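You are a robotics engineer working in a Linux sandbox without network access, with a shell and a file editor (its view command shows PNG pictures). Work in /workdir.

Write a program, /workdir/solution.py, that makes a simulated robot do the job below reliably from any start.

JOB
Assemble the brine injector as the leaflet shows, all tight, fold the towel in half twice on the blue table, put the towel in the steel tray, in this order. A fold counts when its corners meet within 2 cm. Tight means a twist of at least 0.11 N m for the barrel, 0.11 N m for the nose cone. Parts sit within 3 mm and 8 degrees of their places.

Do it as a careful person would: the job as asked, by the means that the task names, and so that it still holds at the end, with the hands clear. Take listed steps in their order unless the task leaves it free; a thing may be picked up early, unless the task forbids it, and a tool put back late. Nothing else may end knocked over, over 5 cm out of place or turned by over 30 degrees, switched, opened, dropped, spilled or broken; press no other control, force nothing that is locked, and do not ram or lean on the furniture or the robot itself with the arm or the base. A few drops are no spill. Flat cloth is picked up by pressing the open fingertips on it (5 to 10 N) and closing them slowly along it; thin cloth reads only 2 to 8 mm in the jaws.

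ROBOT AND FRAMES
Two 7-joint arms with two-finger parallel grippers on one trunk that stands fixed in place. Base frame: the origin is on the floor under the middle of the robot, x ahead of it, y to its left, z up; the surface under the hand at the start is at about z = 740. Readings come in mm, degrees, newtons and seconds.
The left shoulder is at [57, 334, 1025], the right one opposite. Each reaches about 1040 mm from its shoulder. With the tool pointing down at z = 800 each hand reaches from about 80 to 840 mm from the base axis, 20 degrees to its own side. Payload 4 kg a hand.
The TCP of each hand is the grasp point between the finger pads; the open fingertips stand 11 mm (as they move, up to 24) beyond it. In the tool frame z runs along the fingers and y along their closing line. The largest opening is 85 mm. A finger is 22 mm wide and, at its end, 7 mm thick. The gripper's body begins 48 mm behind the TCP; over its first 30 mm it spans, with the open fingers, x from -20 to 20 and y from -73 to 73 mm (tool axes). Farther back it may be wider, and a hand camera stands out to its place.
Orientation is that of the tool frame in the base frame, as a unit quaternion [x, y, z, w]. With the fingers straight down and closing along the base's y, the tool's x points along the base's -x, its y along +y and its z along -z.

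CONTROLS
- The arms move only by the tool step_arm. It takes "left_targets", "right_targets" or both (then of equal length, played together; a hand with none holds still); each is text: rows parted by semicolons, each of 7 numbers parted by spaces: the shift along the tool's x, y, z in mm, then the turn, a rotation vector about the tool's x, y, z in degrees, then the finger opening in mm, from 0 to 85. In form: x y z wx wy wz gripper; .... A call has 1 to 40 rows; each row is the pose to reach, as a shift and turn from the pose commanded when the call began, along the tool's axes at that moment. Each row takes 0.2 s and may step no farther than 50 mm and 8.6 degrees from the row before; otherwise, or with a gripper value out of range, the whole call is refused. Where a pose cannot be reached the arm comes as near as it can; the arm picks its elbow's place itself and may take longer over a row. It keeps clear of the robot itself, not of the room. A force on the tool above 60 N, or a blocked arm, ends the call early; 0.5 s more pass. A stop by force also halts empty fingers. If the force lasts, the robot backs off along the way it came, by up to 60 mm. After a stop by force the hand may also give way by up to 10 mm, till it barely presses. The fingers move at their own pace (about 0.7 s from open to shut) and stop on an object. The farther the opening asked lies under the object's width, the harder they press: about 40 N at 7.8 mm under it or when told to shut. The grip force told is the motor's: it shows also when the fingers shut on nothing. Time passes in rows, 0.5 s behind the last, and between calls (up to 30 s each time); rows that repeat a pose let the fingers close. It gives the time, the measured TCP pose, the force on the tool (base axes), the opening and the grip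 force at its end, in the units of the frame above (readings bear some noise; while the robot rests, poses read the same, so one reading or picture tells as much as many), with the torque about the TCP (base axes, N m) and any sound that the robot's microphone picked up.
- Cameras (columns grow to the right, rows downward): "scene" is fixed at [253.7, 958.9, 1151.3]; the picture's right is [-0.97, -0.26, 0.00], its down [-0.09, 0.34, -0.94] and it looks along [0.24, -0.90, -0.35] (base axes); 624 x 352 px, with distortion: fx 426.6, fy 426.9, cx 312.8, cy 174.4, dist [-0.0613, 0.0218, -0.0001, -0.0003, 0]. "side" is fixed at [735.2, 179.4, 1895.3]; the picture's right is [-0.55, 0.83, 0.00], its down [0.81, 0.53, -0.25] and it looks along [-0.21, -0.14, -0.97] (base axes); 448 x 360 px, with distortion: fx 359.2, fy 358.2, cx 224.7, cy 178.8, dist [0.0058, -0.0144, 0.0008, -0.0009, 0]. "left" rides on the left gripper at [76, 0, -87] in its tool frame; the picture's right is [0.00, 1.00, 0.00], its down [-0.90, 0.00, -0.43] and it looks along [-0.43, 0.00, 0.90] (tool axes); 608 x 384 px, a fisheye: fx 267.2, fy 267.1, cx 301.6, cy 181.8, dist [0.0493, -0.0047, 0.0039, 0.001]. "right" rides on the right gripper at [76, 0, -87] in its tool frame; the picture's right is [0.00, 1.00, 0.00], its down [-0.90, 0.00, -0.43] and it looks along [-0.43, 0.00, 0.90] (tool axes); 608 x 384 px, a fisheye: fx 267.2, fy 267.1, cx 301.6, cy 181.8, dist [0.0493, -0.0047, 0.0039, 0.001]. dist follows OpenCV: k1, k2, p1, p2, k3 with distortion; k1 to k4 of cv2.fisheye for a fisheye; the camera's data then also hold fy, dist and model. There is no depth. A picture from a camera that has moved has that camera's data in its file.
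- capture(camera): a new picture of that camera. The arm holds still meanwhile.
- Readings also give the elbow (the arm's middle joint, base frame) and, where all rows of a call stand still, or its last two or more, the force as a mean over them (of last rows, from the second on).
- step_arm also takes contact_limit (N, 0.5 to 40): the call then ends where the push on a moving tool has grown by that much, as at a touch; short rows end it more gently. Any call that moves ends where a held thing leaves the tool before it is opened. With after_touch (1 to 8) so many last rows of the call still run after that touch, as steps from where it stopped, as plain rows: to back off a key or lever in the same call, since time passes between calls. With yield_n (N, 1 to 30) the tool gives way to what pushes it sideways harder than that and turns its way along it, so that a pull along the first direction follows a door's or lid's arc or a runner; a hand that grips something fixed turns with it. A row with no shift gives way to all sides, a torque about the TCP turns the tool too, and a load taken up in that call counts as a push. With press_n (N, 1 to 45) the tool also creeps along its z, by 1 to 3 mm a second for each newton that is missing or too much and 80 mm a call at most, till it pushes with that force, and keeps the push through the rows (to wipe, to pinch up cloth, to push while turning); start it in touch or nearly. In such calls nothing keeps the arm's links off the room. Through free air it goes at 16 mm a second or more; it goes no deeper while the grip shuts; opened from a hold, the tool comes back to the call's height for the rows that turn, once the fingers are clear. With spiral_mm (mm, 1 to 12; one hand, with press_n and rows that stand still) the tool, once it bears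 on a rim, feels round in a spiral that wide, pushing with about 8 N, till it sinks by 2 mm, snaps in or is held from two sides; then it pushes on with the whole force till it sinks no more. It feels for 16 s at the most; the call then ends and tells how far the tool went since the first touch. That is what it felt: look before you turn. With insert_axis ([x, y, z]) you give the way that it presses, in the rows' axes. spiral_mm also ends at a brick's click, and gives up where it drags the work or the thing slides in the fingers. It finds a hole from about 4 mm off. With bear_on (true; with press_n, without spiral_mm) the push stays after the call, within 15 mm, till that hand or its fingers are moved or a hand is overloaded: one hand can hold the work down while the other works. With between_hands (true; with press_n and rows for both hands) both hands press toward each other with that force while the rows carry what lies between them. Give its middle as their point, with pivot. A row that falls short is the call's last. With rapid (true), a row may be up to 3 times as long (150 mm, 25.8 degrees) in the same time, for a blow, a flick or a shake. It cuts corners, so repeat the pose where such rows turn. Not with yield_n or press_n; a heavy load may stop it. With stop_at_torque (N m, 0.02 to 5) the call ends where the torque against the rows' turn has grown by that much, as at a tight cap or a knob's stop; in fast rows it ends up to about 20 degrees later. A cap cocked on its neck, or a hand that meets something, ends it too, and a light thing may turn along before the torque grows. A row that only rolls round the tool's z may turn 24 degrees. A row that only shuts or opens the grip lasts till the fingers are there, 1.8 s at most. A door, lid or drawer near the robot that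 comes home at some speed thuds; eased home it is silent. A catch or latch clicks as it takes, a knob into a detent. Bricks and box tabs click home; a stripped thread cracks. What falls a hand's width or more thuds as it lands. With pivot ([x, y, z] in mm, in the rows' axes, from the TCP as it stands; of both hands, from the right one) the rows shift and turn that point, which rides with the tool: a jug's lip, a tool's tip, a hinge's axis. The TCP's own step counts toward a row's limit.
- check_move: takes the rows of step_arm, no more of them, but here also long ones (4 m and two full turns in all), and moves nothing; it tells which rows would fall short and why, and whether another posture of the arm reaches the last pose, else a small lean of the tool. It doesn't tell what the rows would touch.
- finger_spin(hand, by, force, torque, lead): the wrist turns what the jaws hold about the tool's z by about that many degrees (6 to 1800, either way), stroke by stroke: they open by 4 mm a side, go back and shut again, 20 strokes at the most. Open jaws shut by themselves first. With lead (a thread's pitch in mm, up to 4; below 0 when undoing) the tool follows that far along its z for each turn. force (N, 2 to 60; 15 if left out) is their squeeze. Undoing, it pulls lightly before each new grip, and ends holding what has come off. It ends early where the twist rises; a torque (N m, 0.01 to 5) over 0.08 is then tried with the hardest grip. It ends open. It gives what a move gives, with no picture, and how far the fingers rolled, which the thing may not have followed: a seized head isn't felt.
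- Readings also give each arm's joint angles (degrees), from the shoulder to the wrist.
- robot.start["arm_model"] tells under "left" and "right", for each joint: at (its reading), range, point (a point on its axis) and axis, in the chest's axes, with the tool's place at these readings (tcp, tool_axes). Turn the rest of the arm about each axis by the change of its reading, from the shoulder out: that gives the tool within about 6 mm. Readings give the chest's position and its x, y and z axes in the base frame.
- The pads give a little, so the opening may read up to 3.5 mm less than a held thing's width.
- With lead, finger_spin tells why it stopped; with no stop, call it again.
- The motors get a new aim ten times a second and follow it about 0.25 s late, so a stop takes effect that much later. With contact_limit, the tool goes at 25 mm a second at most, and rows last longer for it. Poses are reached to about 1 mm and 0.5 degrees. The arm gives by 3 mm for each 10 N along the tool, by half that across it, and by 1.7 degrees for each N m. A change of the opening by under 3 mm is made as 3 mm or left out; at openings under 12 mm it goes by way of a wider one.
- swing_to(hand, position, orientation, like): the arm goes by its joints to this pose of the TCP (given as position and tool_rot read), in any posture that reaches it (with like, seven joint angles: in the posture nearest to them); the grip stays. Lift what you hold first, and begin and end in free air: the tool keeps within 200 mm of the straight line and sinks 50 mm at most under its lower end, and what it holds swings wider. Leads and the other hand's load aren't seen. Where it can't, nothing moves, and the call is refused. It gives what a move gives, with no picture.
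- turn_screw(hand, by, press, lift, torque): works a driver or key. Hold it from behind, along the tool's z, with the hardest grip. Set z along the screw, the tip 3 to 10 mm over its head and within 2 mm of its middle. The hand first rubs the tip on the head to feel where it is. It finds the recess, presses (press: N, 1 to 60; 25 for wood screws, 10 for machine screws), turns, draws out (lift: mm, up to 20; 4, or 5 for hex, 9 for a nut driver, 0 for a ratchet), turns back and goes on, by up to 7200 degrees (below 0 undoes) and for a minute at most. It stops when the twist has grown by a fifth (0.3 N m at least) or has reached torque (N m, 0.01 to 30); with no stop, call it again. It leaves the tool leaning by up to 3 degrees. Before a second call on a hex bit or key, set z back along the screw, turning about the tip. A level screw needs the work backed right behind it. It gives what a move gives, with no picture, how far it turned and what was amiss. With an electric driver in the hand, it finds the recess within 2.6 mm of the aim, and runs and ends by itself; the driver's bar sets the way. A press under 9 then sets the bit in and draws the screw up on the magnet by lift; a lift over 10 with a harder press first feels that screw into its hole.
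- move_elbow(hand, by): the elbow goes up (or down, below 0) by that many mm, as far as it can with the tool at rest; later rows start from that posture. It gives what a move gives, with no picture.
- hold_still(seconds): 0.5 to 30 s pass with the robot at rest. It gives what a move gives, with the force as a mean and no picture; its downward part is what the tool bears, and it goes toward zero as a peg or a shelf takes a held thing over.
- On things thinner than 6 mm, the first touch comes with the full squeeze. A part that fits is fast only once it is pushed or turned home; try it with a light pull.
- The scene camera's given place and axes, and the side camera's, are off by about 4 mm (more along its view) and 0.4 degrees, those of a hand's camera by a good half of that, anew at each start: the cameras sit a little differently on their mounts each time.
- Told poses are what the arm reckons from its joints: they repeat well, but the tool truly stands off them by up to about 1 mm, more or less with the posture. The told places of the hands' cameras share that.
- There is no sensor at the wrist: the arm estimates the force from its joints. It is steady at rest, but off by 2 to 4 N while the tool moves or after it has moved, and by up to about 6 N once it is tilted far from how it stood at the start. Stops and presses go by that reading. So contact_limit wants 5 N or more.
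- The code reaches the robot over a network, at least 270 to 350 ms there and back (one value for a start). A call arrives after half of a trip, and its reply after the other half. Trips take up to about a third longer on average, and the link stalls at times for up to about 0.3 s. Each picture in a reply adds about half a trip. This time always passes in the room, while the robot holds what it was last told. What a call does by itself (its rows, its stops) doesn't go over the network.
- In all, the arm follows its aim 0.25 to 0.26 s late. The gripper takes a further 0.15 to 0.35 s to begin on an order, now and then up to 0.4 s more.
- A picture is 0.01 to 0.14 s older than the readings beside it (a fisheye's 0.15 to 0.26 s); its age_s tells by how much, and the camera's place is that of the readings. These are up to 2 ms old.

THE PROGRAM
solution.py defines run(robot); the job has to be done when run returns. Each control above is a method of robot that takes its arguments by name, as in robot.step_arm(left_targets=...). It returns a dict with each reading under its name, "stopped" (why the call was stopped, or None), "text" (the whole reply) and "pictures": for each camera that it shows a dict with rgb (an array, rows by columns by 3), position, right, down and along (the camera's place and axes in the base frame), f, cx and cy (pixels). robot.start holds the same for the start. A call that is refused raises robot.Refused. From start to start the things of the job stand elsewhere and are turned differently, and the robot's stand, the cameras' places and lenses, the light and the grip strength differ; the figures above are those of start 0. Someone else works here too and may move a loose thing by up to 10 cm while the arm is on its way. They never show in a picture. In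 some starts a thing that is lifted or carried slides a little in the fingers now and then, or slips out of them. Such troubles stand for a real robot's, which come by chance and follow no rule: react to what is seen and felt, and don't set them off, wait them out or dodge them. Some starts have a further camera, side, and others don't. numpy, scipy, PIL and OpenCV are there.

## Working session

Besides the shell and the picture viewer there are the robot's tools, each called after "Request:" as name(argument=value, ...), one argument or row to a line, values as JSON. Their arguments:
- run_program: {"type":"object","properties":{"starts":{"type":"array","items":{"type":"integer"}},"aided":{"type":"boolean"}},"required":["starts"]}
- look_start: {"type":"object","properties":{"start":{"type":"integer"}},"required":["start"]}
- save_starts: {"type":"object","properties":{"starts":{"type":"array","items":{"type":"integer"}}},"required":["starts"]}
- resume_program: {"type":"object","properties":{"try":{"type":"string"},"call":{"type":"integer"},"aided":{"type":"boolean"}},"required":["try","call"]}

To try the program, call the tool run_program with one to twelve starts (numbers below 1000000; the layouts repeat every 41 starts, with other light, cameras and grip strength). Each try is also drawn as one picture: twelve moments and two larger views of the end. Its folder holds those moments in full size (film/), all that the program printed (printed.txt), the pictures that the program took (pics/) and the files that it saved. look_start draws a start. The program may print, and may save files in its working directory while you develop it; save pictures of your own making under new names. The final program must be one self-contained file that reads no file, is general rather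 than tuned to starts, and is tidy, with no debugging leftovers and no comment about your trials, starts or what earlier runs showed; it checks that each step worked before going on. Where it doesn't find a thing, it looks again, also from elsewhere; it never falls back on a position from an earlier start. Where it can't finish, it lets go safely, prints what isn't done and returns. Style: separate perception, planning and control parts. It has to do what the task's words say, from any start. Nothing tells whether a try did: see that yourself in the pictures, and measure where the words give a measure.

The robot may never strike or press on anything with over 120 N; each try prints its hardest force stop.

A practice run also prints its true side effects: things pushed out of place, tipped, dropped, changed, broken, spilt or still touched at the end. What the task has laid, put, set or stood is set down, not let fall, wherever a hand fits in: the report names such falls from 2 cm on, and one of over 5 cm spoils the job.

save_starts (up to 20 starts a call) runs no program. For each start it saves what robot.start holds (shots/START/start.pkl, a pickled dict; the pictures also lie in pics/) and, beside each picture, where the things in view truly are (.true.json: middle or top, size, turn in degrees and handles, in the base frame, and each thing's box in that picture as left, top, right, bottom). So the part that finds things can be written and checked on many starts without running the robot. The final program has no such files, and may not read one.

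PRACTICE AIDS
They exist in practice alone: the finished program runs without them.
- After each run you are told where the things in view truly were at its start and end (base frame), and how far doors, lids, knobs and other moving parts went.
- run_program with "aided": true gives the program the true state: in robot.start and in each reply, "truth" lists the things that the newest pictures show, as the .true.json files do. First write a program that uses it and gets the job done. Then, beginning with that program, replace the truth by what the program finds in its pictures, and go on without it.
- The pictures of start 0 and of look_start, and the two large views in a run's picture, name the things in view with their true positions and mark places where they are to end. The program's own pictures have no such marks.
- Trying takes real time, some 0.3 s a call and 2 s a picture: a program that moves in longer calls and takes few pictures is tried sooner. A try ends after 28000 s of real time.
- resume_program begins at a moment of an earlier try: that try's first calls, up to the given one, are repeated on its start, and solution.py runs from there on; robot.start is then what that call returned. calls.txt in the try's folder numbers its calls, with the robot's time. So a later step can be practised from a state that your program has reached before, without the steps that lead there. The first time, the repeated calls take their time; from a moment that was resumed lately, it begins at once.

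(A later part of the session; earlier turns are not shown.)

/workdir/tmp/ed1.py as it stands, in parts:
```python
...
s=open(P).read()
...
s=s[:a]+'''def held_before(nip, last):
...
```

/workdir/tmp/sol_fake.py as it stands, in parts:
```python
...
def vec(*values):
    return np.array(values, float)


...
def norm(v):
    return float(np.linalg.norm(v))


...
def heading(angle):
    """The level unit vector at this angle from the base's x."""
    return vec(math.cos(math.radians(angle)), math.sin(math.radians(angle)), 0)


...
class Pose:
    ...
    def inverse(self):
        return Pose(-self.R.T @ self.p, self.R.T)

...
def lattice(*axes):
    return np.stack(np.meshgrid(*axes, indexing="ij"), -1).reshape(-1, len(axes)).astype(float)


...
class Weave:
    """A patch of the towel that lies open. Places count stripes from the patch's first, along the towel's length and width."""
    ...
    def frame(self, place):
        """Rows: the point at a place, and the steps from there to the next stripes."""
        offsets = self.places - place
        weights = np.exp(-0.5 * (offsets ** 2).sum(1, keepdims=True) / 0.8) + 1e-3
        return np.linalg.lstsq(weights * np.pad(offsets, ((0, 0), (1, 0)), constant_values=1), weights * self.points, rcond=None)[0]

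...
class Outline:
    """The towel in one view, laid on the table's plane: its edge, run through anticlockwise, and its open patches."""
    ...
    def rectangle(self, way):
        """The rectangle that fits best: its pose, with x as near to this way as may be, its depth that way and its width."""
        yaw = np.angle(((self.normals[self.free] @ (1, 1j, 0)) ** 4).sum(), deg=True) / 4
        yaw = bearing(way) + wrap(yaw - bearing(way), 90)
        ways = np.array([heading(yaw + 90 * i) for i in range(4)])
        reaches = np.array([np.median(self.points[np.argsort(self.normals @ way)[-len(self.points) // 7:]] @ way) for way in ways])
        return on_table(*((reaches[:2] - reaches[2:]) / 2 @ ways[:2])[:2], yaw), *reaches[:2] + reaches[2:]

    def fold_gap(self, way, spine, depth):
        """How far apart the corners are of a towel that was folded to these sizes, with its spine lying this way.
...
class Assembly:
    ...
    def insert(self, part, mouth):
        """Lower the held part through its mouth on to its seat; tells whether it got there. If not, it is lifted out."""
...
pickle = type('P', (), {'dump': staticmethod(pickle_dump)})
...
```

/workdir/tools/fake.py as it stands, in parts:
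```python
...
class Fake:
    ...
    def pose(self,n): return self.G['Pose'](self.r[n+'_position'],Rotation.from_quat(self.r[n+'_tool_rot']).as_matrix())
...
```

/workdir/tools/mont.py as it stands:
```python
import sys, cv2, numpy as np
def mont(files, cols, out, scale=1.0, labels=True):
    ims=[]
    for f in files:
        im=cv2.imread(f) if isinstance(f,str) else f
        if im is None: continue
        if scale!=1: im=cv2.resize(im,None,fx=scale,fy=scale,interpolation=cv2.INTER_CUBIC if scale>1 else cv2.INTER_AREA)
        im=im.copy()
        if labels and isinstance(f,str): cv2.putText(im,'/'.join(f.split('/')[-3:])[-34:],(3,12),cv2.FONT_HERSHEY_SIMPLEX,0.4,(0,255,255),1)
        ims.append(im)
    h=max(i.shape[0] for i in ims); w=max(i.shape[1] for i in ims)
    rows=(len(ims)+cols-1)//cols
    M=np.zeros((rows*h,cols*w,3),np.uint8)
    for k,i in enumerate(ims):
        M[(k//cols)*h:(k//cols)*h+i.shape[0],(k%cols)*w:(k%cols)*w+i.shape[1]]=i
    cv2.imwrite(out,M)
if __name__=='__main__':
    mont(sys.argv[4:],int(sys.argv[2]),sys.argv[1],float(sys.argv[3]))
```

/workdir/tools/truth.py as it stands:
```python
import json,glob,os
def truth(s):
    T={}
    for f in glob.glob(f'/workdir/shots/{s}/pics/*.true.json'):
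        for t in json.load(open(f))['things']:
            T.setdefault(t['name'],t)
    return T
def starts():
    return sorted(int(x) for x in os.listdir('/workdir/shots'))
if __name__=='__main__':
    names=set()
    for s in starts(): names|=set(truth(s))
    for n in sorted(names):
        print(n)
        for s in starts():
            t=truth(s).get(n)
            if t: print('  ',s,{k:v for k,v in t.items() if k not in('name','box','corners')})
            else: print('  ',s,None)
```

```bash
cd /workdir && for r in 013_start2 014_start22 015_start22; do echo == $r; grep -n "Pinch(\|SWEEP\|^ASIDE\|^GLIDE\|^OVERLAP\|TAKEN" runs/$r/solution.py | head -12; done; sed -n '/def pinch(self/,/def lay/p' runs/014_start22/solution.py; sed -n '/^def first_folds/,/^def stowings/p' runs/014_start22/solution.py
```

```text
== 013_start2
1897:ASIDE = 22.0  # of a nip from the cloth's edge, across the closing line
1898:SWEEPS = [42.0, 80.0, 80.0]  # the opening from which the fingers gather the cloth, by the number of folds in it
2031:    options, length = [], 20 * round((drop + SWEEPS[folds]) / 20)
2034:        end = middle + way * (drop / 2 - SWEEPS[folds] / 5)
2066:            drop = math.hypot(size[1 - axis] - (inside + 0.75) * CELL.min() - SWEEPS[0] / 2, ASIDE + missing * CELL[axis])
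2082:    span, drop = 0.995 * (spine - 2 * ASIDE), depth - SWEEPS[folds] / 2
2109:    inset = SWEEPS[folds] / 2 + 10
2110:    return abreast(pose.p + (size / 2 - inset) * outward, outward, span, 0, 1 + (span > 0)), size - inset - SWEEPS[folds] / 2
2885:        rig, opening = self.rig, min(SWEEPS[len(self.folds)] + 12 * self.setbacks, 85)
3052:    wrap_method(Assembly, 'take', lambda s, step: tag(step.part.name + ' take'), lambda r, s, step: log('TAKEN', 'width %.1f' % step.arm.width))
3115:            SWEEPS[1:] = v[0], v[3]; TowelWork.PRESSES[1:] = v[1], v[4]; LEANS[1:] = v[2], v[5]; TowelWork.RELEASES[2] = v[6]
== 014_start22
1906:ASIDE = 18.0  # of a nip from the cloth's edge, across the closing line
1907:SWEEPS = [42.0, 80.0, 80.0]  # the opening from which the fingers gather the cloth, by the number of folds in it
1909:GLIDE = 0.35  # the slope on which the hanging cloth is brought down, so that its end trails from the first touch
2072:    options, length = [], 20 * round((hang.drop + SWEEPS[folds]) / 20)
2076:        end = middle + way * (hang.drop / 2 - SWEEPS[folds] / 5)
2139:    return SWEEPS[folds] / 2 - 5
2170:    inset = SWEEPS[folds] / 2 + 10
2953:        rig, opening = self.rig, min(SWEEPS[len(self.folds)] + 12 * self.setbacks, 85)
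3001:            sweep = SWEEPS[len(self.folds)]
3140:    wrap_method(Assembly, 'take', lambda s, step: tag(step.part.name + ' take'), lambda r, s, step: log('TAKEN', 'width %.1f' % step.arm.width))
== 015_start22
1916:ASIDE = 18.0  # of a nip from the cloth's edge, across the closing line
1917:GLIDE = 0.28  # the slope on which the hanging cloth is brought down, so that its end trails from the first touch
1919:OVERLAP = 4.5  # the first fold is made this far behind the middle, as its upper half creeps back when it is laid
1943:SPREAD, CARRY = Pinch(42, 7, smooths=True), Pinch(80, 10, -40, smooths=True)
1944:FOLDS = [Pinch(50, 7), Pinch(80, 10, 24, lean=20)]
3183:    wrap_method(Assembly, 'take', lambda s, step: tag(step.part.name + ' take'), lambda r, s, step: log('TAKEN', 'width %.1f' % step.arm.width))
    def pinch(self, courses, opening):
        """Gather the cloth up between the fingers and lift it a little. Unless all its layers come up, smooth it out again."""
        rig, widths = self.rig, np.linspace(opening, 0, round(opening / 6) + 1)
        starts = {c.arm: c.poses[1].shifted((fingertip(opening) - 13) * Z) for c in courses}
        rig.follow({arm: [pose] for arm, pose in starts.items()}, step=15, rest=0)
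        rig.play({arm: [(pose, width) for width in (*[opening] * 8, *widths, 0)] for arm, pose in starts.items()},
                 press_n=self.PRESSES[len(self.folds)])
        pressed = {arm: arm.pose for arm in starts}
        if self.draw(courses, slice(2, 3), 12):
            self.thickness = self.thickness if self.folds else min(arm.width for arm in starts)
            return True
        rig.follow({arm: [pose.shifted(4 * Z)] for arm, pose in pressed.items()}, step=10, rest=0)
        rig.play({arm: [(arm.aim, width) for width in (0, 0, *widths[-3::-1])] for arm in starts}, press_n=5)
        return False

    def lay(self, option, courses):
def first_folds(floor, outline, drawn):
    """The middle line is found by counting stripes from a hem. The edge by which the towel was drawn may be turned in."""
    options = []
    for weave, axis in itertools.product(outline.weaves[:1], (0, 1)):
        hidden, step = (STRIPES - 1 - weave.last)[1 - axis], unit(weave.frame(weave.last / 2)[2 - axis])
        hems = weave.hems[1 - axis] + vec(0.25, -0.25) * (step @ drawn)
        across = (STRIPES[1 - axis] - 1) / 2 - hidden * hems.argmax()
        ends = ASIDE / CELL[axis] - 0.5, STRIPES[axis] - 0.5 - ASIDE / CELL[axis]
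        seen = all(np.abs(weave.cells - np.roll((along, across), axis)).max(1).min() < 0.6 for along in ends)
        sure = hidden == 0 or 0 < hidden < 3 and np.ptp(hems) > 0.35 and hems.max() > 0.7
        if seen and sure and weave.last[axis] == STRIPES[axis] - 1 and np.ptp(outline.points @ step) > TOWEL[1 - axis] - 50:
            rows = STRIPES[1 - axis] - 1 - (hidden > 0) - (hidden > 0)
            cost = 1.2 * max(rows * weave.last[axis] - len(weave.cells), 0) + 8 * (2 - weave.hems[axis].sum()) - 5 * axis
            options += halvings(floor, nips_on(weave, axis, across, ends), TOWEL[axis], TOWEL[1 - axis] / 2, cost, 0)
    return options


def nips_by_spine(outline, spine, folds, span=0.0):
    """Nips behind that edge of the folded towel which faces this way, and how far the cloth would hang from them."""
    pose, *sizes, _ = outline.rectangle()
    outward, size = max(((sign * pose.R[:, i], size) for i, size in enumerate(sizes) for sign in (1, -1)),
                        key=lambda side: side[0] @ spine)
    inset = SWEEPS[folds] / 2 + 10
    return abreast(pose.p + (size / 2 - inset) * outward, outward, span, 0, 1 + (span > 0)), size - inset - taken_up(folds)


def second_folds(floor, outline, spine, sizes):
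    """Options for the second fold; the last resort is to lay the towel elsewhere by the spine of its first."""
    pose, (length, width) = outline.rectangle()[0], sizes
    nips, drop = nips_by_spine(outline, spine, 1, length - 2 * ASIDE)
    return (halvings(floor, abreast(pose.p, pose.R[:, 0], width - 2 * ASIDE), width, length / 2, 0, 1)
            + layings(floor, nips, Hang(length - 2 * ASIDE, drop), length + 20, 25, 1))


def stowings(tray, outline, spine):
```

```bash
cd /workdir && rm -f tmp/a.png; S=300 C=6 H=230 python tmp/tv5.py 16:22:2,3,4,5,6,7 16:79:6,7,8,9 16:12:3,5 16:32:2,3,4,5,6,7 16:5:2,3,4,5,6,7 16:40:7,8 16:2:1,2 16:38:5 16:18:2
```

```text
(no output)
```

View /workdir/tmp/a.png

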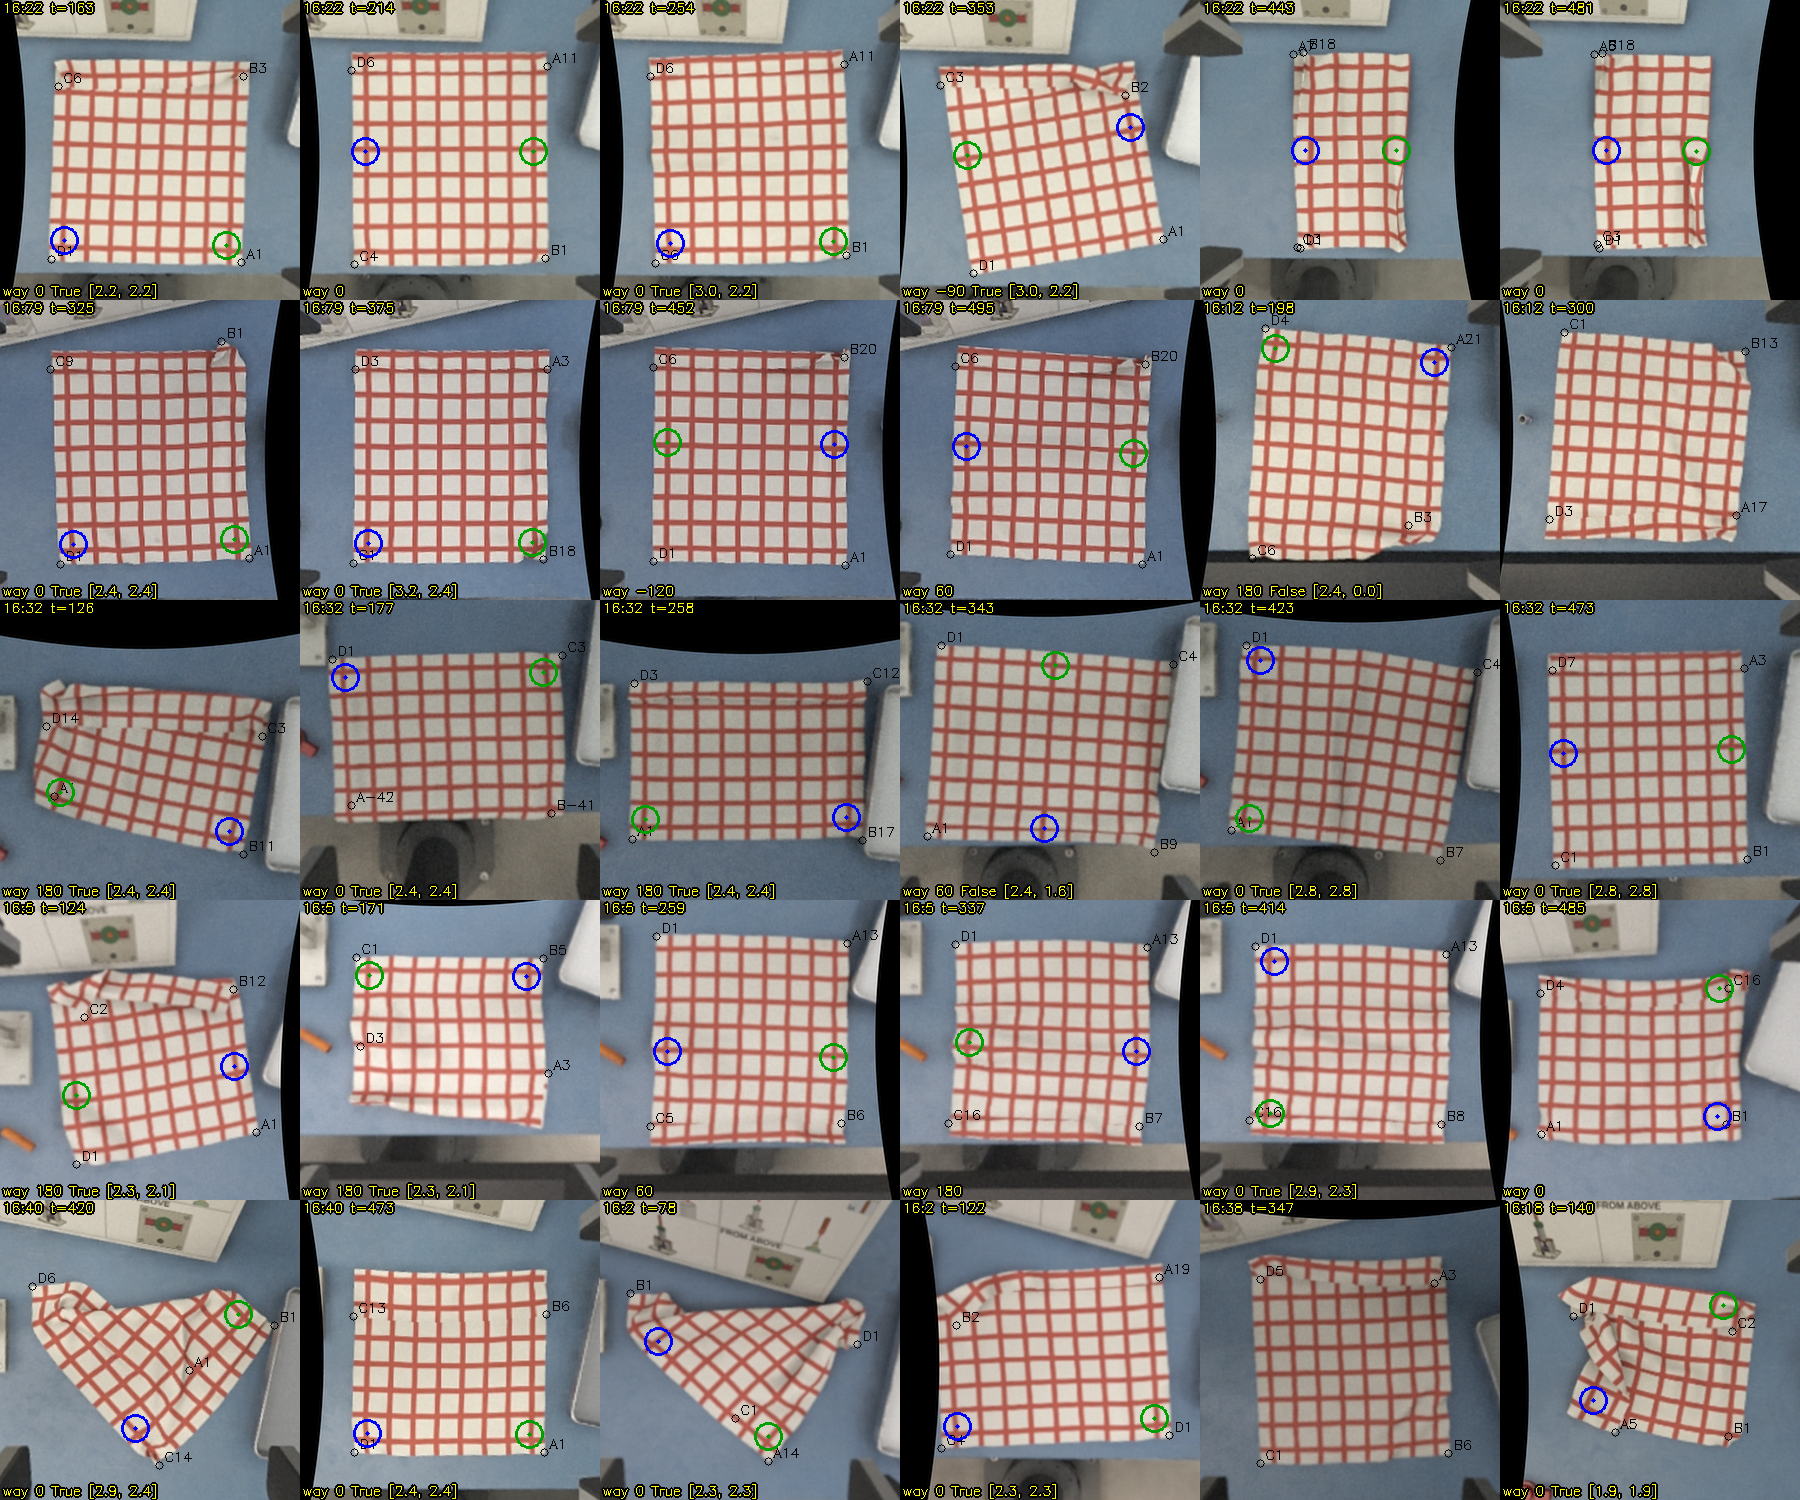

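```bash
cd /workdir && cat tmp/fc.py; echo ----; cat tmp/fm.py; echo ----; cat tmp/op.py; echo ---; cat tools/par.sh; cat tools/common.py; ls tmp/fc* tmp/*.pkl 2>/dev/null | head; sed -n 1,75p src/d_view.py
```

```text
# cache fold views (outline + way + truth) for calibrating the fold measure
import sys; sys.path.insert(0,'tools')
from common import *
import re,ast
for a in sys.argv[1:]:
    run,s=map(int,a.split(':')); out=[]; plan=None; last=None; ok=False
    for l in open('runs/%03d_start%d/log.txt'%(run,s)):
        m=re.search(r'(v\d+_\w+_inspect\d.pkl)',l)
        if m: last=m[1]
        if l.startswith('PLAN'):
            m=re.search(r'fold \[(.*?)\] span (\S+) drop (\S+).*? front (\S+) way (\S+) ',l); plan=([float(x) for x in m[1].split()],float(m[5]))
        if l.startswith('DRAW 5'): ok='True' in l
        if l.startswith('LOOK'):
            if plan and plan[0] and ok:
                v=loadv('runs/%03d_start%d/'%(run,s)+last); t=v.truth['towel']
                o=Outline(v,things_of(v),vec(*t['centre'][:2],740))
                out.append(dict(name='%d:%d:%s'%(run,s,last[1:4]),file=v.file,sizes=plan[0],way=plan[1],true=np.array(t['own_corners'],float),points=o.points,free=o.free,normals=o.normals,area=o.area,
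                    weaves=[(w.points,w.places,w.cells,w.last) for w in o.weaves]))
            plan=None; ok=False
    pickle.dump(out,open('tmp/fc_%d_%d.pkl'%(run,s),'wb'))
----
import sys; sys.path.insert(0,'tools')
from common import *
D=[d for f in sorted(glob.glob('tmp/fc_%s.pkl'%os.environ.get('G','*'))) for d in pickle.load(open(f,'rb'))]
def mk(d):
    o=Outline.__new__(Outline); o.points,o.free,o.normals,o.area=d['points'],d['free'],d['normals'],d['area']; o.weaves=[]
    for w in d['weaves']:
        x=Weave.__new__(Weave); x.points,x.places,x.cells,x.last=w; o.weaves.append(x)
    return o
if __name__=='__main__':
  for d in sorted(D,key=lambda d:-d['sizes'][0]):
    o=mk(d); pose,L,W,share=o.rectangle(); spine,depth=d['sizes']; way=heading(d['way'])
    u,deep,wide=max(((s*pose.R[:,i],(L,W)[i],(W,L)[i]) for i in(0,1) for s in(1,-1)),key=lambda x:x[0]@way)
    R=np.array([u,np.cross(Z,u)]).T; P=(o.points-pose.p)@R; w=o.weaves[0]
    T=(np.array([w.frame(p)[0] for p in lattice(*((-.5,l+.5) for l in w.last))])-pose.p)@R
    U=[];F=[]
    for s in(1,-1):
        c=vec(-deep/2,s*wide/2); near=P[np.linalg.norm(P-c,axis=1)<40]
        if not len(near): near=c[None]
        U.append(vec(near[:,0].min(),s*(s*near[:,1]).max())); t=T[np.linalg.norm(T-c,axis=1).argmin()]
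        F.append('dep %3.0f T %3.0f %3.0f blunt %2.0f'%(deep/2-U[-1][0]-depth,t[0]-U[-1][0],s*(U[-1][1]-t[1]),np.linalg.norm(P-U[-1],axis=1).min()))
    g=sorted(norm((a-b)[:2]) for a,b in itertools.combinations(d['true'],2)); tr=(d['true']-pose.p)@R
    print('%-10s %3.0f gap %3.0f'%(d['name'],spine,g[1] if spine>200 else g[-1]),'rect %3.0f %3.0f %.2f'%(wide-spine,deep-depth,share),'open %3.0f'%(U[0][1]-U[1][1]-spine),'|',' | '.join(F),w.last.astype(int),len(w.cells))
----
import sys; sys.path.insert(0,'tools')
from common import *
import re,ast
run,s=map(int,sys.argv[1].split(':'))
rig,_=start_views(s,run); floor=None; last=[]; f=None; out=[]
for l in open('runs/%03d_start%d/log.txt'%(run,s)):
    m=re.search(r'(v\d+_\w+_inspect\d.pkl)',l)
    if m: f='runs/%03d_start%d/'%(run,s)+m[1]
    if l.startswith('PLAN'): way=heading(float(re.search(r'way (\S+)',l)[1]))
    if l.startswith('DRAW 5 True'): pend=True
    m=re.match(r'  #\d+ step_arm t=\S+ (.*?)(\{| rows)',l)
    if m and locals().get('pend'):
        pend=False; last=[Nip(vec(float(x),float(y),740),way) for x,y in re.findall(r'[lr] \[ *(\S+) +(\S+) ',m[1])]
    if not l.startswith('LOOK') or 'folds 0' not in l: continue
    v=loadv(f)
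    if 'towel' not in v.truth: continue
    t=v.truth['towel']; rig.things.update({k:b for k,b in things_of(v).items() if k not in PART})
    rig.things['injector']=Body(Shape(Lathe((22,70),(22,240))),rig.things['stand'].pose)
    for a in rig.arms: a.read(v.state)
    floor=floor or Floor(rig.things); o=Outline(v,rig.things,vec(*t['centre'][:2],740)); rig.things['towel']=o.body(45)
    t0=time.time(); groups=first_folds(floor,o,np.zeros(3)),stretchings(floor,o,last,0),shakings_out(floor,o,last,0); t1=time.time()
    opt,c=plan_handling(rig.planner,sum(groups,[])); C=np.array(t['own_corners'])
    def mn(g): return '%.0f'%min([x.cost for x in g],default=99)
    out.append(' '.join(map(str,(s,re.search(r't=\d+',l)[0],'a%.2f'%(o.area/101500),'fold',mn(groups[0]),'hem',mn(groups[1]),'pair',mn([x for x in groups[2] if x.hang.slack]),'one',mn([x for x in groups[2] if not x.hang.slack]),'->',
      *(opt and ('%.0f'%opt.cost,'fold%d'%opt.folded[0] if opt.folded else 'pair' if opt.hang.slack else ('FLIP' if opt.pinch is FLIP else 'hem' if opt.pinch is SPREAD else 'over')+'%d'%opt.hang.span if opt.hang.span else 'one','front %.0f way %.0f lean %d'%(bearing(front_of(opt.nips)),bearing(opt.way),opt.lean),*['%s%d'%('ABCD'[np.linalg.norm((C-n.point)[:,:2],axis=1).argmin()],np.linalg.norm((C-n.point)[:,:2],axis=1).min()) for n in opt.nips],[round(k.cost) for k in c],'tail %.0f'%floor.inland(opt.end-opt.hang.drop*opt.way)) or ['NONE']),'cpu %.0f'%(time.time()-t0)))))
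print('\n'.join(out))
---
#!/bin/bash
# par.sh script starts... : run on two cores
S=$1; shift; export OMP_NUM_THREADS=1 OPENBLAS_NUM_THREADS=1
printf '%s\n' "$@" | xargs -P2 -n1 python $S
import sys,glob,pickle,json,os,time
sys.path.insert(0,'/workdir/src'); sys.path.insert(0,'/workdir/tools')
for _f in sorted(glob.glob('/workdir/src/*.py')): exec(compile(open(_f).read(),_f,'exec'))
from mont import mont
from truth import truth,starts
np.set_printoptions(precision=2,suppress=True,linewidth=170)
I=Pose(np.zeros(3))
def tool(v,n): return Pose(v.state[n+'_position'],Rotation.from_quat(v.state[n+'_tool_rot']).as_matrix())
def loadv(f,mount=None):
    d=pickle.load(open(f,'rb')); cam=os.path.basename(f).split('_')[1]
    v=View(d['pic'],d.get('table',{}).get(cam)); v.state=d['state']; v.data=d; v.file=f; v.cam=cam; v.told=v.pose
    v.truth={{'steel tray':'tray'}.get(t['name'],t['name']):t for t in d.get('truth') or []}
    if mount is None and 'mounts' in d: mount=Pose(*d['mounts'][cam])
    if mount is not None: v.pose=v.pose@mount
    v.hiding=[Body(hand_shape(v.state[n+'_gripper_width']),tool(v,n)) for n in('left','right')]
    return v
def files(run,s,tag='*',cam='*'): return sorted(glob.glob('/workdir/runs/%03d_start%d/v*_%s_%s.pkl'%(run,s,cam,tag.replace(' ','-'))))
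def runstarts(run): return sorted(int(d.split('start')[1]) for d in glob.glob('/workdir/runs/%03d_start*'%run))
def start_views(s,run=None):
    st=pickle.load(open(f'/workdir/shots/{s}/start.pkl' if run is None else '/workdir/runs/%03d_start%d/start.pkl'%(run,s),'rb'))
    class Rb: start=st
    rig=Rig(Rb)
    return rig,[rig.view(a,st['pictures'][a.name]) for a in rig.arms]
def rectify(v,origin,ax,ay,w,h,s):
    gx,gy=np.meshgrid(np.arange(int(w*s))/s,np.arange(int(h*s))/s)
    P=origin+gx[...,None]*ax+gy[...,None]*ay
    uv=v.project(P).astype(np.float32)
    return cv2.remap(v.rgb,uv[...,0],uv[...,1],cv2.INTER_LANCZOS4)
def save(f,rgb): cv2.imwrite(f,np.ascontiguousarray(rgb[:,:,::-1]))
def grid(im,s,x0,y0,step=20):
    im=np.ascontiguousarray(im)
    for x in range(int(np.ceil(x0/step))*step,int(x0+im.shape[1]/s),step):
        cv2.line(im,(int((x-x0)*s),0),(int((x-x0)*s),im.shape[0]),(0,255,0),1); cv2.putText(im,str(x),(int((x-x0)*s)+2,10),0,0.4,(255,255,0))
    for y in range(int(np.ceil(y0/step))*step,int(y0+im.shape[0]/s),step):
        cv2.line(im,(0,int((y-y0)*s)),(im.shape[1],int((y-y0)*s)),(0,255,0),1); cv2.putText(im,str(y),(2,int((y-y0)*s)-2),0,0.4,(255,255,0))
    return im
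def gam(im,g=0.6): return (255*(im/255.)**g).astype(np.uint8)
def label(im,t,y=12):
    im=np.ascontiguousarray(im); cv2.putText(im,str(t),(2,y),0,0.45,(0,0,0),3); cv2.putText(im,str(t),(2,y),0,0.45,(0,255,255),1); return im
def crop(v,p,half,size,g=0.75):
    """BGR crop round a 3D point, half = mm"""
    c=v.project(p); h=half*v.focal[0]/norm(p-v.pose.p)
    gx,gy=np.meshgrid(*[np.linspace(-h,h,size)]*2)
    return np.ascontiguousarray(gam(cv2.remap(v.rgb,np.float32(gx+c[0]),np.float32(gy+c[1]),cv2.INTER_CUBIC),g)[:,:,::-1])
def draw(v,bodies,p,half,size,g=0.75):
    im=crop(v,p,half,size,g); c=v.project(p); h=half*v.focal[0]/norm(p-v.pose.p)
    for b in bodies:
        pts,_,_=outline(b.shape,b.pose,v.pose.p,(),half/25)
        for q in (v.project(pts)-c+h)*(size-1)/(2*h):
            x,y=q.round().astype(int)
            if 0<=x<size and 0<=y<size: im[y:y+2,x:x+2]=(0,255,0)
    return im
def overlay(s,scale=4,pad=14,size=None):
    pts=s.project(s.body.pose@s.local)
    if len(pts)==0: return np.zeros((50,50,3),np.uint8)
    lo=np.maximum(pts.min(0)-pad,0).astype(int); hi=(pts.max(0)+pad).astype(int)
    crop=gam(s.view.rgb,0.75)[lo[1]:hi[1],lo[0]:hi[0],::-1]
    if size: scale=size/max(crop.shape[:2])
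    im=cv2.resize(crop,None,fx=scale,fy=scale,interpolation=cv2.INTER_CUBIC)
    for p,e,t in zip(pts,s.edges,s.trust):
        q=((p-lo+0.5)*scale-0.5).round().astype(int); cv2.circle(im,tuple(map(int,q)),1,(0,0,255),-1)
        if t>0.3: q=((e-lo+0.5)*scale-0.5).round().astype(int); cv2.circle(im,tuple(map(int,q)),1,(0,255,0),-1)
    return im
def tune(build,d,free,reach=(4,3,2,1.5,1.5),verbose=True):
    """build(d) -> list of lists of sightings. Coordinate search on dims."""
    d=np.array(d,float)
    def cost(dd,r):
        num=den=0
        for S in build(dd):
            fit(S,(r,r))
            for s in S:
                e=s.linearise()[0]; num+=(s.trust*np.exp(-0.5*(e/(0.45*r))**2)).sum(); den+=len(e)
        return -num/den
    for r in reach:
        h=0.17*r
        for i in free:
            e=np.zeros(len(d)); e[i]=h
            a,b,c=cost(d-e,r),cost(d,r),cost(d+e,r)
            cur=a-2*b+c
            st=np.clip(0.5*(a-c)/cur,-1.5,1.5) if cur>1e-5 else (np.sign(a-c) if abs(a-c)>1e-3 else 0)
            d=d+st*e
        if verbose: print(r,d,round(cost(d,r),3),flush=True)
    return d
def true_body(t):
    shape=PART[t['name']].shape
    R=turn(Z,t['yaw']+(90 if t['name'] in('plunger','winged cap') else 0))@turn(Y,t['tilt'])
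    p=resting(PART[t['name']],t['centre'],R,max(740,t['foot_top_z'][0])); q=Pose(np.array(t['centre'])-R@shape.middle,R)
    return PART[t['name']].at(p if abs(p.p[2]-q.p[2])<1.1 else q)
PART={p.name:p for p in PARTS}
def true_scene(s):
    T=truth(s); t=np.array(T['blue table']['top']); th={'table':TABLE}
    th['table top']=Body(TABLE_TOP,Pose(t)); th['stand']=Body(STAND,Pose(t+[-50,245,0]))
    if 'drying board' in T: b=T['drying board']; th['board']=Body(BOARD,on_table(*b['centre'][:2],b['yaw']+90))
    if 'tray' in T: b=T['tray']; th['tray']=Body(TRAY,on_table(*b['top'][:2],b['yaw']))
    if 'leaflet' in T:
        l=T['leaflet']; R=turn(Z,wrap(l['yaw']+90,180)); th['leaflet']=Body(LEAFLET,Pose(vec(*l['centre'][:2],740)-R@vec(96,0,0),R@LEAFLET_LEAN))
        th["leaflet's foot"]=Body(LEAFLET_FOOT,Pose(th['leaflet'].pose.p,R))
    for n in PART:
        if n in T: th[n]=true_body(T[n])
    return th
def show_outline(o,c,half=200,size=390,truth=None):
    s=size/(2*half); im=np.ascontiguousarray(gam(rectify(o.view,vec(c[0]+half,c[1]+half,742),-Y,-X,2*half,2*half,s),0.8)[:size,:size,::-1])
    q=lambda p:(int((c[1]+half-p[1])*s),int((c[0]+half-p[0])*s))
    for i in range(0,len(o.points),3): cv2.circle(im,q(o.points[i]),1,(255,0,0) if o.free[i] else (0,0,0),-1)
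    for w,col in zip(o.weaves,((0,200,0),(255,0,255),(0,200,255))):
        for p in w.points: cv2.circle(im,q(p),3,col,-1)
    if o.weaves:
        w=o.weaves[0]; f=w.frame(vec(0,0)); cv2.line(im,q(f[0]),q(f[0]+2*f[1]),(0,0,0),2); cv2.circle(im,q(f[0]),5,(0,0,0),2)
        label(im,'%dx%d c%d h%s'%(*w.last+1,len(w.cells),' '.join('%.1f'%h for h in w.hems.ravel())),size-6)
    for k in truth or []: cv2.drawMarker(im,q(k),(0,0,0),0,8); cv2.putText(im,'%d'%(k[2]-740),(q(k)[0]+4,q(k)[1]-3),0,0.4,(0,0,0))
    return im
def sheet(ims,cols,f='tmp/a.png'):
    ims=list(ims); ims+=[np.zeros_like(ims[0])]*(-len(ims)%cols); cv2.imwrite('/workdir/'+f,np.vstack([np.hstack(ims[i:i+cols]) for i in range(0,len(ims),cols)]))
SHAPES={'table top':TABLE_TOP,'stand':STAND,'board':BOARD,'tray':TRAY,'leaflet':LEAFLET,"leaflet's foot":LEAFLET_FOOT,'pegs':BOARD_PEGS}
def things_of(v): return {'table':TABLE,**{k:Body(SHAPES[k],Pose(*p)) for k,p in v.data['things'].items() if k in SHAPES}}
tmp/cal.pkl
tmp/fc.py
tmp/fc_14_11.pkl
tmp/fc_14_11.pkl
tmp/fc_14_12.pkl
tmp/fc_14_12.pkl
tmp/fc_14_16.pkl
tmp/fc_14_16.pkl
tmp/fc_14_2.pkl
tmp/fc_14_2.pkl

# ---------------------------------------------------------------------------
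# Perception: pictures and colours
# ---------------------------------------------------------------------------

TABLE_BLUE = vec(0.55, 0.665, 0.82)


def over(value, level, width):
    """A soft step from 0 to 1 around the level."""
    return np.clip(0.5 + (value - level) / (2 * width), 0, 1)


def under(value, level, width):
    return 1 - over(value, level, width)


def hue_within(u, v, low, high, strength):
    """Tints whose direction in the plane of u and v lies between two angles, and that are at least so strong."""
    off = np.abs(wrap(np.degrees(np.arctan2(v, u)) - (low + high) / 2))
    return under(off, (high - low) / 2, 6) * over(np.hypot(u, v), strength, 0.3 * strength)


# u = log(red / green), v = log(blue / green), light = 1 for white.
COLOURS = {
    "blue": lambda u, v, light: hue_within(u, v, 105, 160, 0.15) * over(light, 0.22, 0.06),
    "wood": lambda u, v, light: hue_within(u, v, -80, -35, 0.14) * under(np.hypot(u, v), 0.52, 0.1),
    "white": lambda u, v, light: under(np.hypot(u, v), 0.15, 0.06) * over(light, 0.55, 0.15),
    "purple": lambda u, v, light: hue_within(u, v, 30, 100, 0.3) * over(light, 0.11, 0.05),
    "red": lambda u, v, light: hue_within(u, v, -22, 24, 0.36) * over(light, 0.12, 0.05),
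    "orange": lambda u, v, light: hue_within(u, v, -59, -26, 0.52) * over(light, 0.2, 0.06),
    "yellow": lambda u, v, light: hue_within(u, v, -102, -69, 0.56) * over(light, 0.22, 0.08),
    "brass": lambda u, v, light: hue_within(u, v, -90, -58, 0.56) * over(light, 0.12, 0.05),
    "green": lambda u, v, light: hue_within(u, v, -178, -108, 0.22) * over(light, 0.13, 0.05),
    "stripe": lambda u, v, light: over(u, 0.28, 0.17),
    "cloth": lambda u, v, light: over(u - v, -0.16, 0.12),
    "black": lambda u, v, light: under(light, 0.46, 0.1) * under(np.hypot(u, v), 0.18, 0.06),
    "steel": lambda u, v, light: under(np.hypot(u, v), 0.16, 0.06) * over(light, 0.25, 0.15),
}
GREYS = ("white", "black", "steel")


def disc(radius):
    return cv2.getStructuringElement(cv2.MORPH_ELLIPSE, (2 * radius + 1,) * 2)


class View:
    """A picture with its camera."""

    def __init__(self, picture, table_colour=None):
        self.hiding = []
        self.rgb = np.ascontiguousarray(picture["rgb"]).astype(np.uint8)
        axes = np.array([picture["right"], picture["down"], picture["along"]], float).T
        self.pose = Pose(picture["position"], Rotation.from_matrix(axes).as_matrix())
        self.focal = vec(picture["f"], picture.get("fy", picture["f"]))
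        self.centre = vec(picture["cx"], picture["cy"])
        self.dist = np.array(picture.get("dist", np.zeros(5)), float)
        self.fisheye = picture.get("model") == "fisheye"
        self.table_colour = self._table_colour(table_colour)
        colours = self.rgb.astype(np.float32) * np.float32(TABLE_BLUE / self.table_colour)
        smooth = cv2.GaussianBlur(colours, (0, 0), 0.8)
        self.light = smooth.mean(2)
        self.tint = np.log((smooth[..., ::2] + 0.02) / (smooth[..., 1:2] + 0.02))
        self.shades = cv2.GaussianBlur(colours, (0, 0), 0.5) @ np.float32([[45, 150, 60], [45, -150, 60], [45, 0, -120]])
        self._likeness = {}

    def _table_colour(self, known):
        """The table's colour in this picture; it sets the white balance and the brightness."""
        pixels = cv2.blur(self.rgb, (5, 5))[::4, ::4].reshape(-1, 3) + 1.0
        pixels = pixels[pixels[:, 1] > 50]
        tints = np.log(pixels[:, ::2] / pixels[:, 1:2])
        if known is not None:
            near = np.linalg.norm(tints - np.log(known[::2] / known[1]), axis=1) < 0.09
            return known * np.median(pixels[near, 1]) / known[1] if near.sum() > 600 else known
        blueness = tints[:, 1] - tints[:, 0]
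```

```bash
cd /workdir && tools/par.sh tmp/fc.py 16:22 >/dev/null 2>&1; cat > tmp/fm.py <<'E'
import sys; sys.path.insert(0,'tools')
from common import *
D=[d for f in sorted(glob.glob('tmp/fc_%s.pkl'%os.environ.get('G','*'))) for d in pickle.load(open(f,'rb'))]
def mk(d):
    o=Outline.__new__(Outline); o.points,o.free,o.normals,o.area=d['points'],d['free'],d['normals'],d['area']; o.weaves=[]
    for w in d['weaves']:
        x=Weave.__new__(Weave); x.points,x.places,x.cells,x.last=w; o.weaves.append(x)
    return o
if __name__=='__main__':
  for d in sorted(D,key=lambda d:-d['sizes'][0]):
    o=mk(d); spine,depth=d['sizes']; way=heading(d['way']); pose,deep,wide=o.rectangle(way)
    if spine not in (290,175): continue
    P=(pose.inverse()@o.points)[:,:2]; w=o.weaves[0]; tr=(pose.inverse()@d['true'])
    T=(pose.inverse()@np.array([w.frame(p)[0] for p in lattice(*((-.5,l+.5) for l in w.last))]))[:,:2]
    g=sorted(norm((a-b)[:2]) for a,b in itertools.combinations(d['true'],2))
    U=[];F=[]
    for s in(1,-1):
        c=vec(-deep/2,s*wide/2); dist=np.linalg.norm(P-c,axis=1); near=P[dist<dist.min()+35]
        U.append(vec(near[:,0].min(),s*(s*near[:,1]).max())); t=T[np.linalg.norm(T-c,axis=1).argmin()]
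        F.append('dep %3.0f T %3.0f %3.0f'%(deep/2-U[-1][0]-depth,t[0]-U[-1][0],s*(U[-1][1]-t[1])))
    print('%-10s %3.0f gap %3.0f est %3.0f'%(d['name'],spine,g[1] if spine>200 else g[-1],o.fold_gap(way,spine,depth)),'rect %3.0f %3.0f'%(wide-spine,deep-depth),'open %3.0f'%(U[0][1]-U[1][1]-spine),'|',' | '.join(F),w.last.astype(int),len(w.cells),end=' ')
    if spine>200:
        a,b=tr[tr[:,1]>0].mean(0),tr[tr[:,1]<0].mean(0)
        print('skew true %3.0f tips %3.0f  mid true %3.0f tips %3.0f'%(a[0]-b[0],U[0][0]-U[1][0],(a[1]+b[1])/2,(U[0][1]+U[1][1])/2))
    else: print(' '.join('(%d %d %d)'%(p[0]+deep/2,np.sign(p[1])*(wide/2-abs(p[1])),p[2]) for p in tr[np.argsort(-tr[:,2])]))
E
python tmp/fm.py
```

```text
14:12:013  290 gap  44 est  11 rect  13   8 open  17 | dep   5 T   1  10 | dep   7 T   5   4 [3 7] 20 skew true  10 tips   2  mid true -11 tips   2
14:16:019  290 gap  20 est   7 rect  10   7 open  12 | dep   7 T   5   5 | dep   6 T   4   3 [3 7] 21 skew true   2 tips  -1  mid true  -2 tips  -0
14:2:010   290 gap  87 est   5 rect  12   7 open   8 | dep   8 T   5   5 | dep   5 T   3   4 [3 7] 21 skew true -35 tips  -4  mid true  15 tips   3
14:22:009  290 gap   8 est   7 rect  10   6 open  13 | dep   6 T   4   5 | dep   5 T   4   3 [3 7] 21 skew true  -3 tips  -1  mid true  -1 tips  -1
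14:4:011   290 gap  15 est  36 rect  11   8 open  42 | dep   8 T   4  31 | dep   8 T   3   5 [3 7] 21 skew true   4 tips   0  mid true  -2 tips  15
14:8:011   290 gap  17 est  37 rect  11   5 open  43 | dep   5 T   7  34 | dep   5 T   5   7 [3 7] 21 skew true   8 tips   0  mid true  -1 tips  17
15:22:021  290 gap   6 est   6 rect   9   8 open  11 | dep   8 T   7   1 | dep   8 T   5   4 [3 7] 21 skew true   0 tips  -0  mid true  -3 tips  -1
15:23:011  290 gap  28 est  24 rect   8   5 open  13 | dep   7 T   3  19 | dep   5 T  28   3 [3 7] 21 skew true -17 tips  -2  mid true  -5 tips   0
15:23:015  290 gap  10 est   9 rect  10   5 open  15 | dep   6 T   2   8 | dep   1 T  13   4 [3 7] 21 skew true -13 tips  -4  mid true  -2 tips  -1
15:38:017  290 gap  21 est  19 rect  15   7 open  18 | dep   8 T  19  16 | dep   4 T  18   5 [3 7] 21 skew true -14 tips  -4  mid true   4 tips   1
15:40:021  290 gap  10 est  10 rect  12   9 open  15 | dep   7 T   6   2 | dep   8 T   3   9 [3 7] 21 skew true  -2 tips   1  mid true  -4 tips  -2
15:7:016   290 gap  36 est  29 rect  19  10 open  31 | dep  13 T  33   4 | dep   5 T   8  23 [3 7] 21 skew true   4 tips  -7  mid true   1 tips  -2
15:81:021  290 gap  20 est  17 rect  16   4 open  23 | dep   3 T   4  18 | dep   6 T  16   1 [3 7] 21 skew true   0 tips   2  mid true  -1 tips  -0
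16:22:015  290 gap  17 est   7 rect   9   3 open  11 | dep   4 T   8   6 | dep  -2 T   4   4 [3 7] 21 skew true  -0 tips  -5  mid true  -3 tips  -2
14:12:016  175 gap  63 est  24 rect  13  21 open  12 | dep  22 T   5   7 | dep  20 T   2  24 [3 3] 9 (0 9 6) (-1 12 3) (62 17 1) (24 6 1)
14:16:022  175 gap  38 est  10 rect  16  10 open  20 | dep   8 T   6  -5 | dep  10 T   5  11 [4 3] 10 (28 0 6) (4 -5 6) (3 -26 3) (5 -29 1)
14:2:013   175 gap  45 est  12 rect  10   9 open  18 | dep  10 T   5  31 | dep  13 T  16   4 [3 3] 9 (11 0 15) (26 -7 13) (-2 -41 13) (10 -7 11)
14:22:012  175 gap  19 est   6 rect  13  11 open  13 | dep  11 T   7  21 | dep  12 T   7   9 [3 3] 9 (18 -2 5) (3 -14 2) (7 -8 2) (5 -13 1)
14:4:014   175 gap  25 est   8 rect  13  10 open  18 | dep  10 T   6  22 | dep  10 T   5  10 [3 3] 9 (5 -7 13) (9 -17 12) (12 -10 9) (26 1 4)
14:8:014   175 gap  14 est  10 rect  12  14 open  15 | dep  15 T  21  22 | dep  14 T  13   8 [3 3] 9 (16 -8 18) (14 -14 7) (6 -3 1) (18 -1 1)
15:23:018  175 gap  21 est  17 rect  14  12 open  21 | dep  14 T   7  40 | dep  13 T  21   0 [3 3] 9 (21 5 6) (5 0 2) (8 -11 2) (19 -15 1)
15:7:019   175 gap  35 est  29 rect  16  22 open  24 | dep  23 T  22  10 | dep  18 T   6  29 [3 3] 9 (19 11 4) (2 3 1) (15 35 1) (27 10 1)
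```

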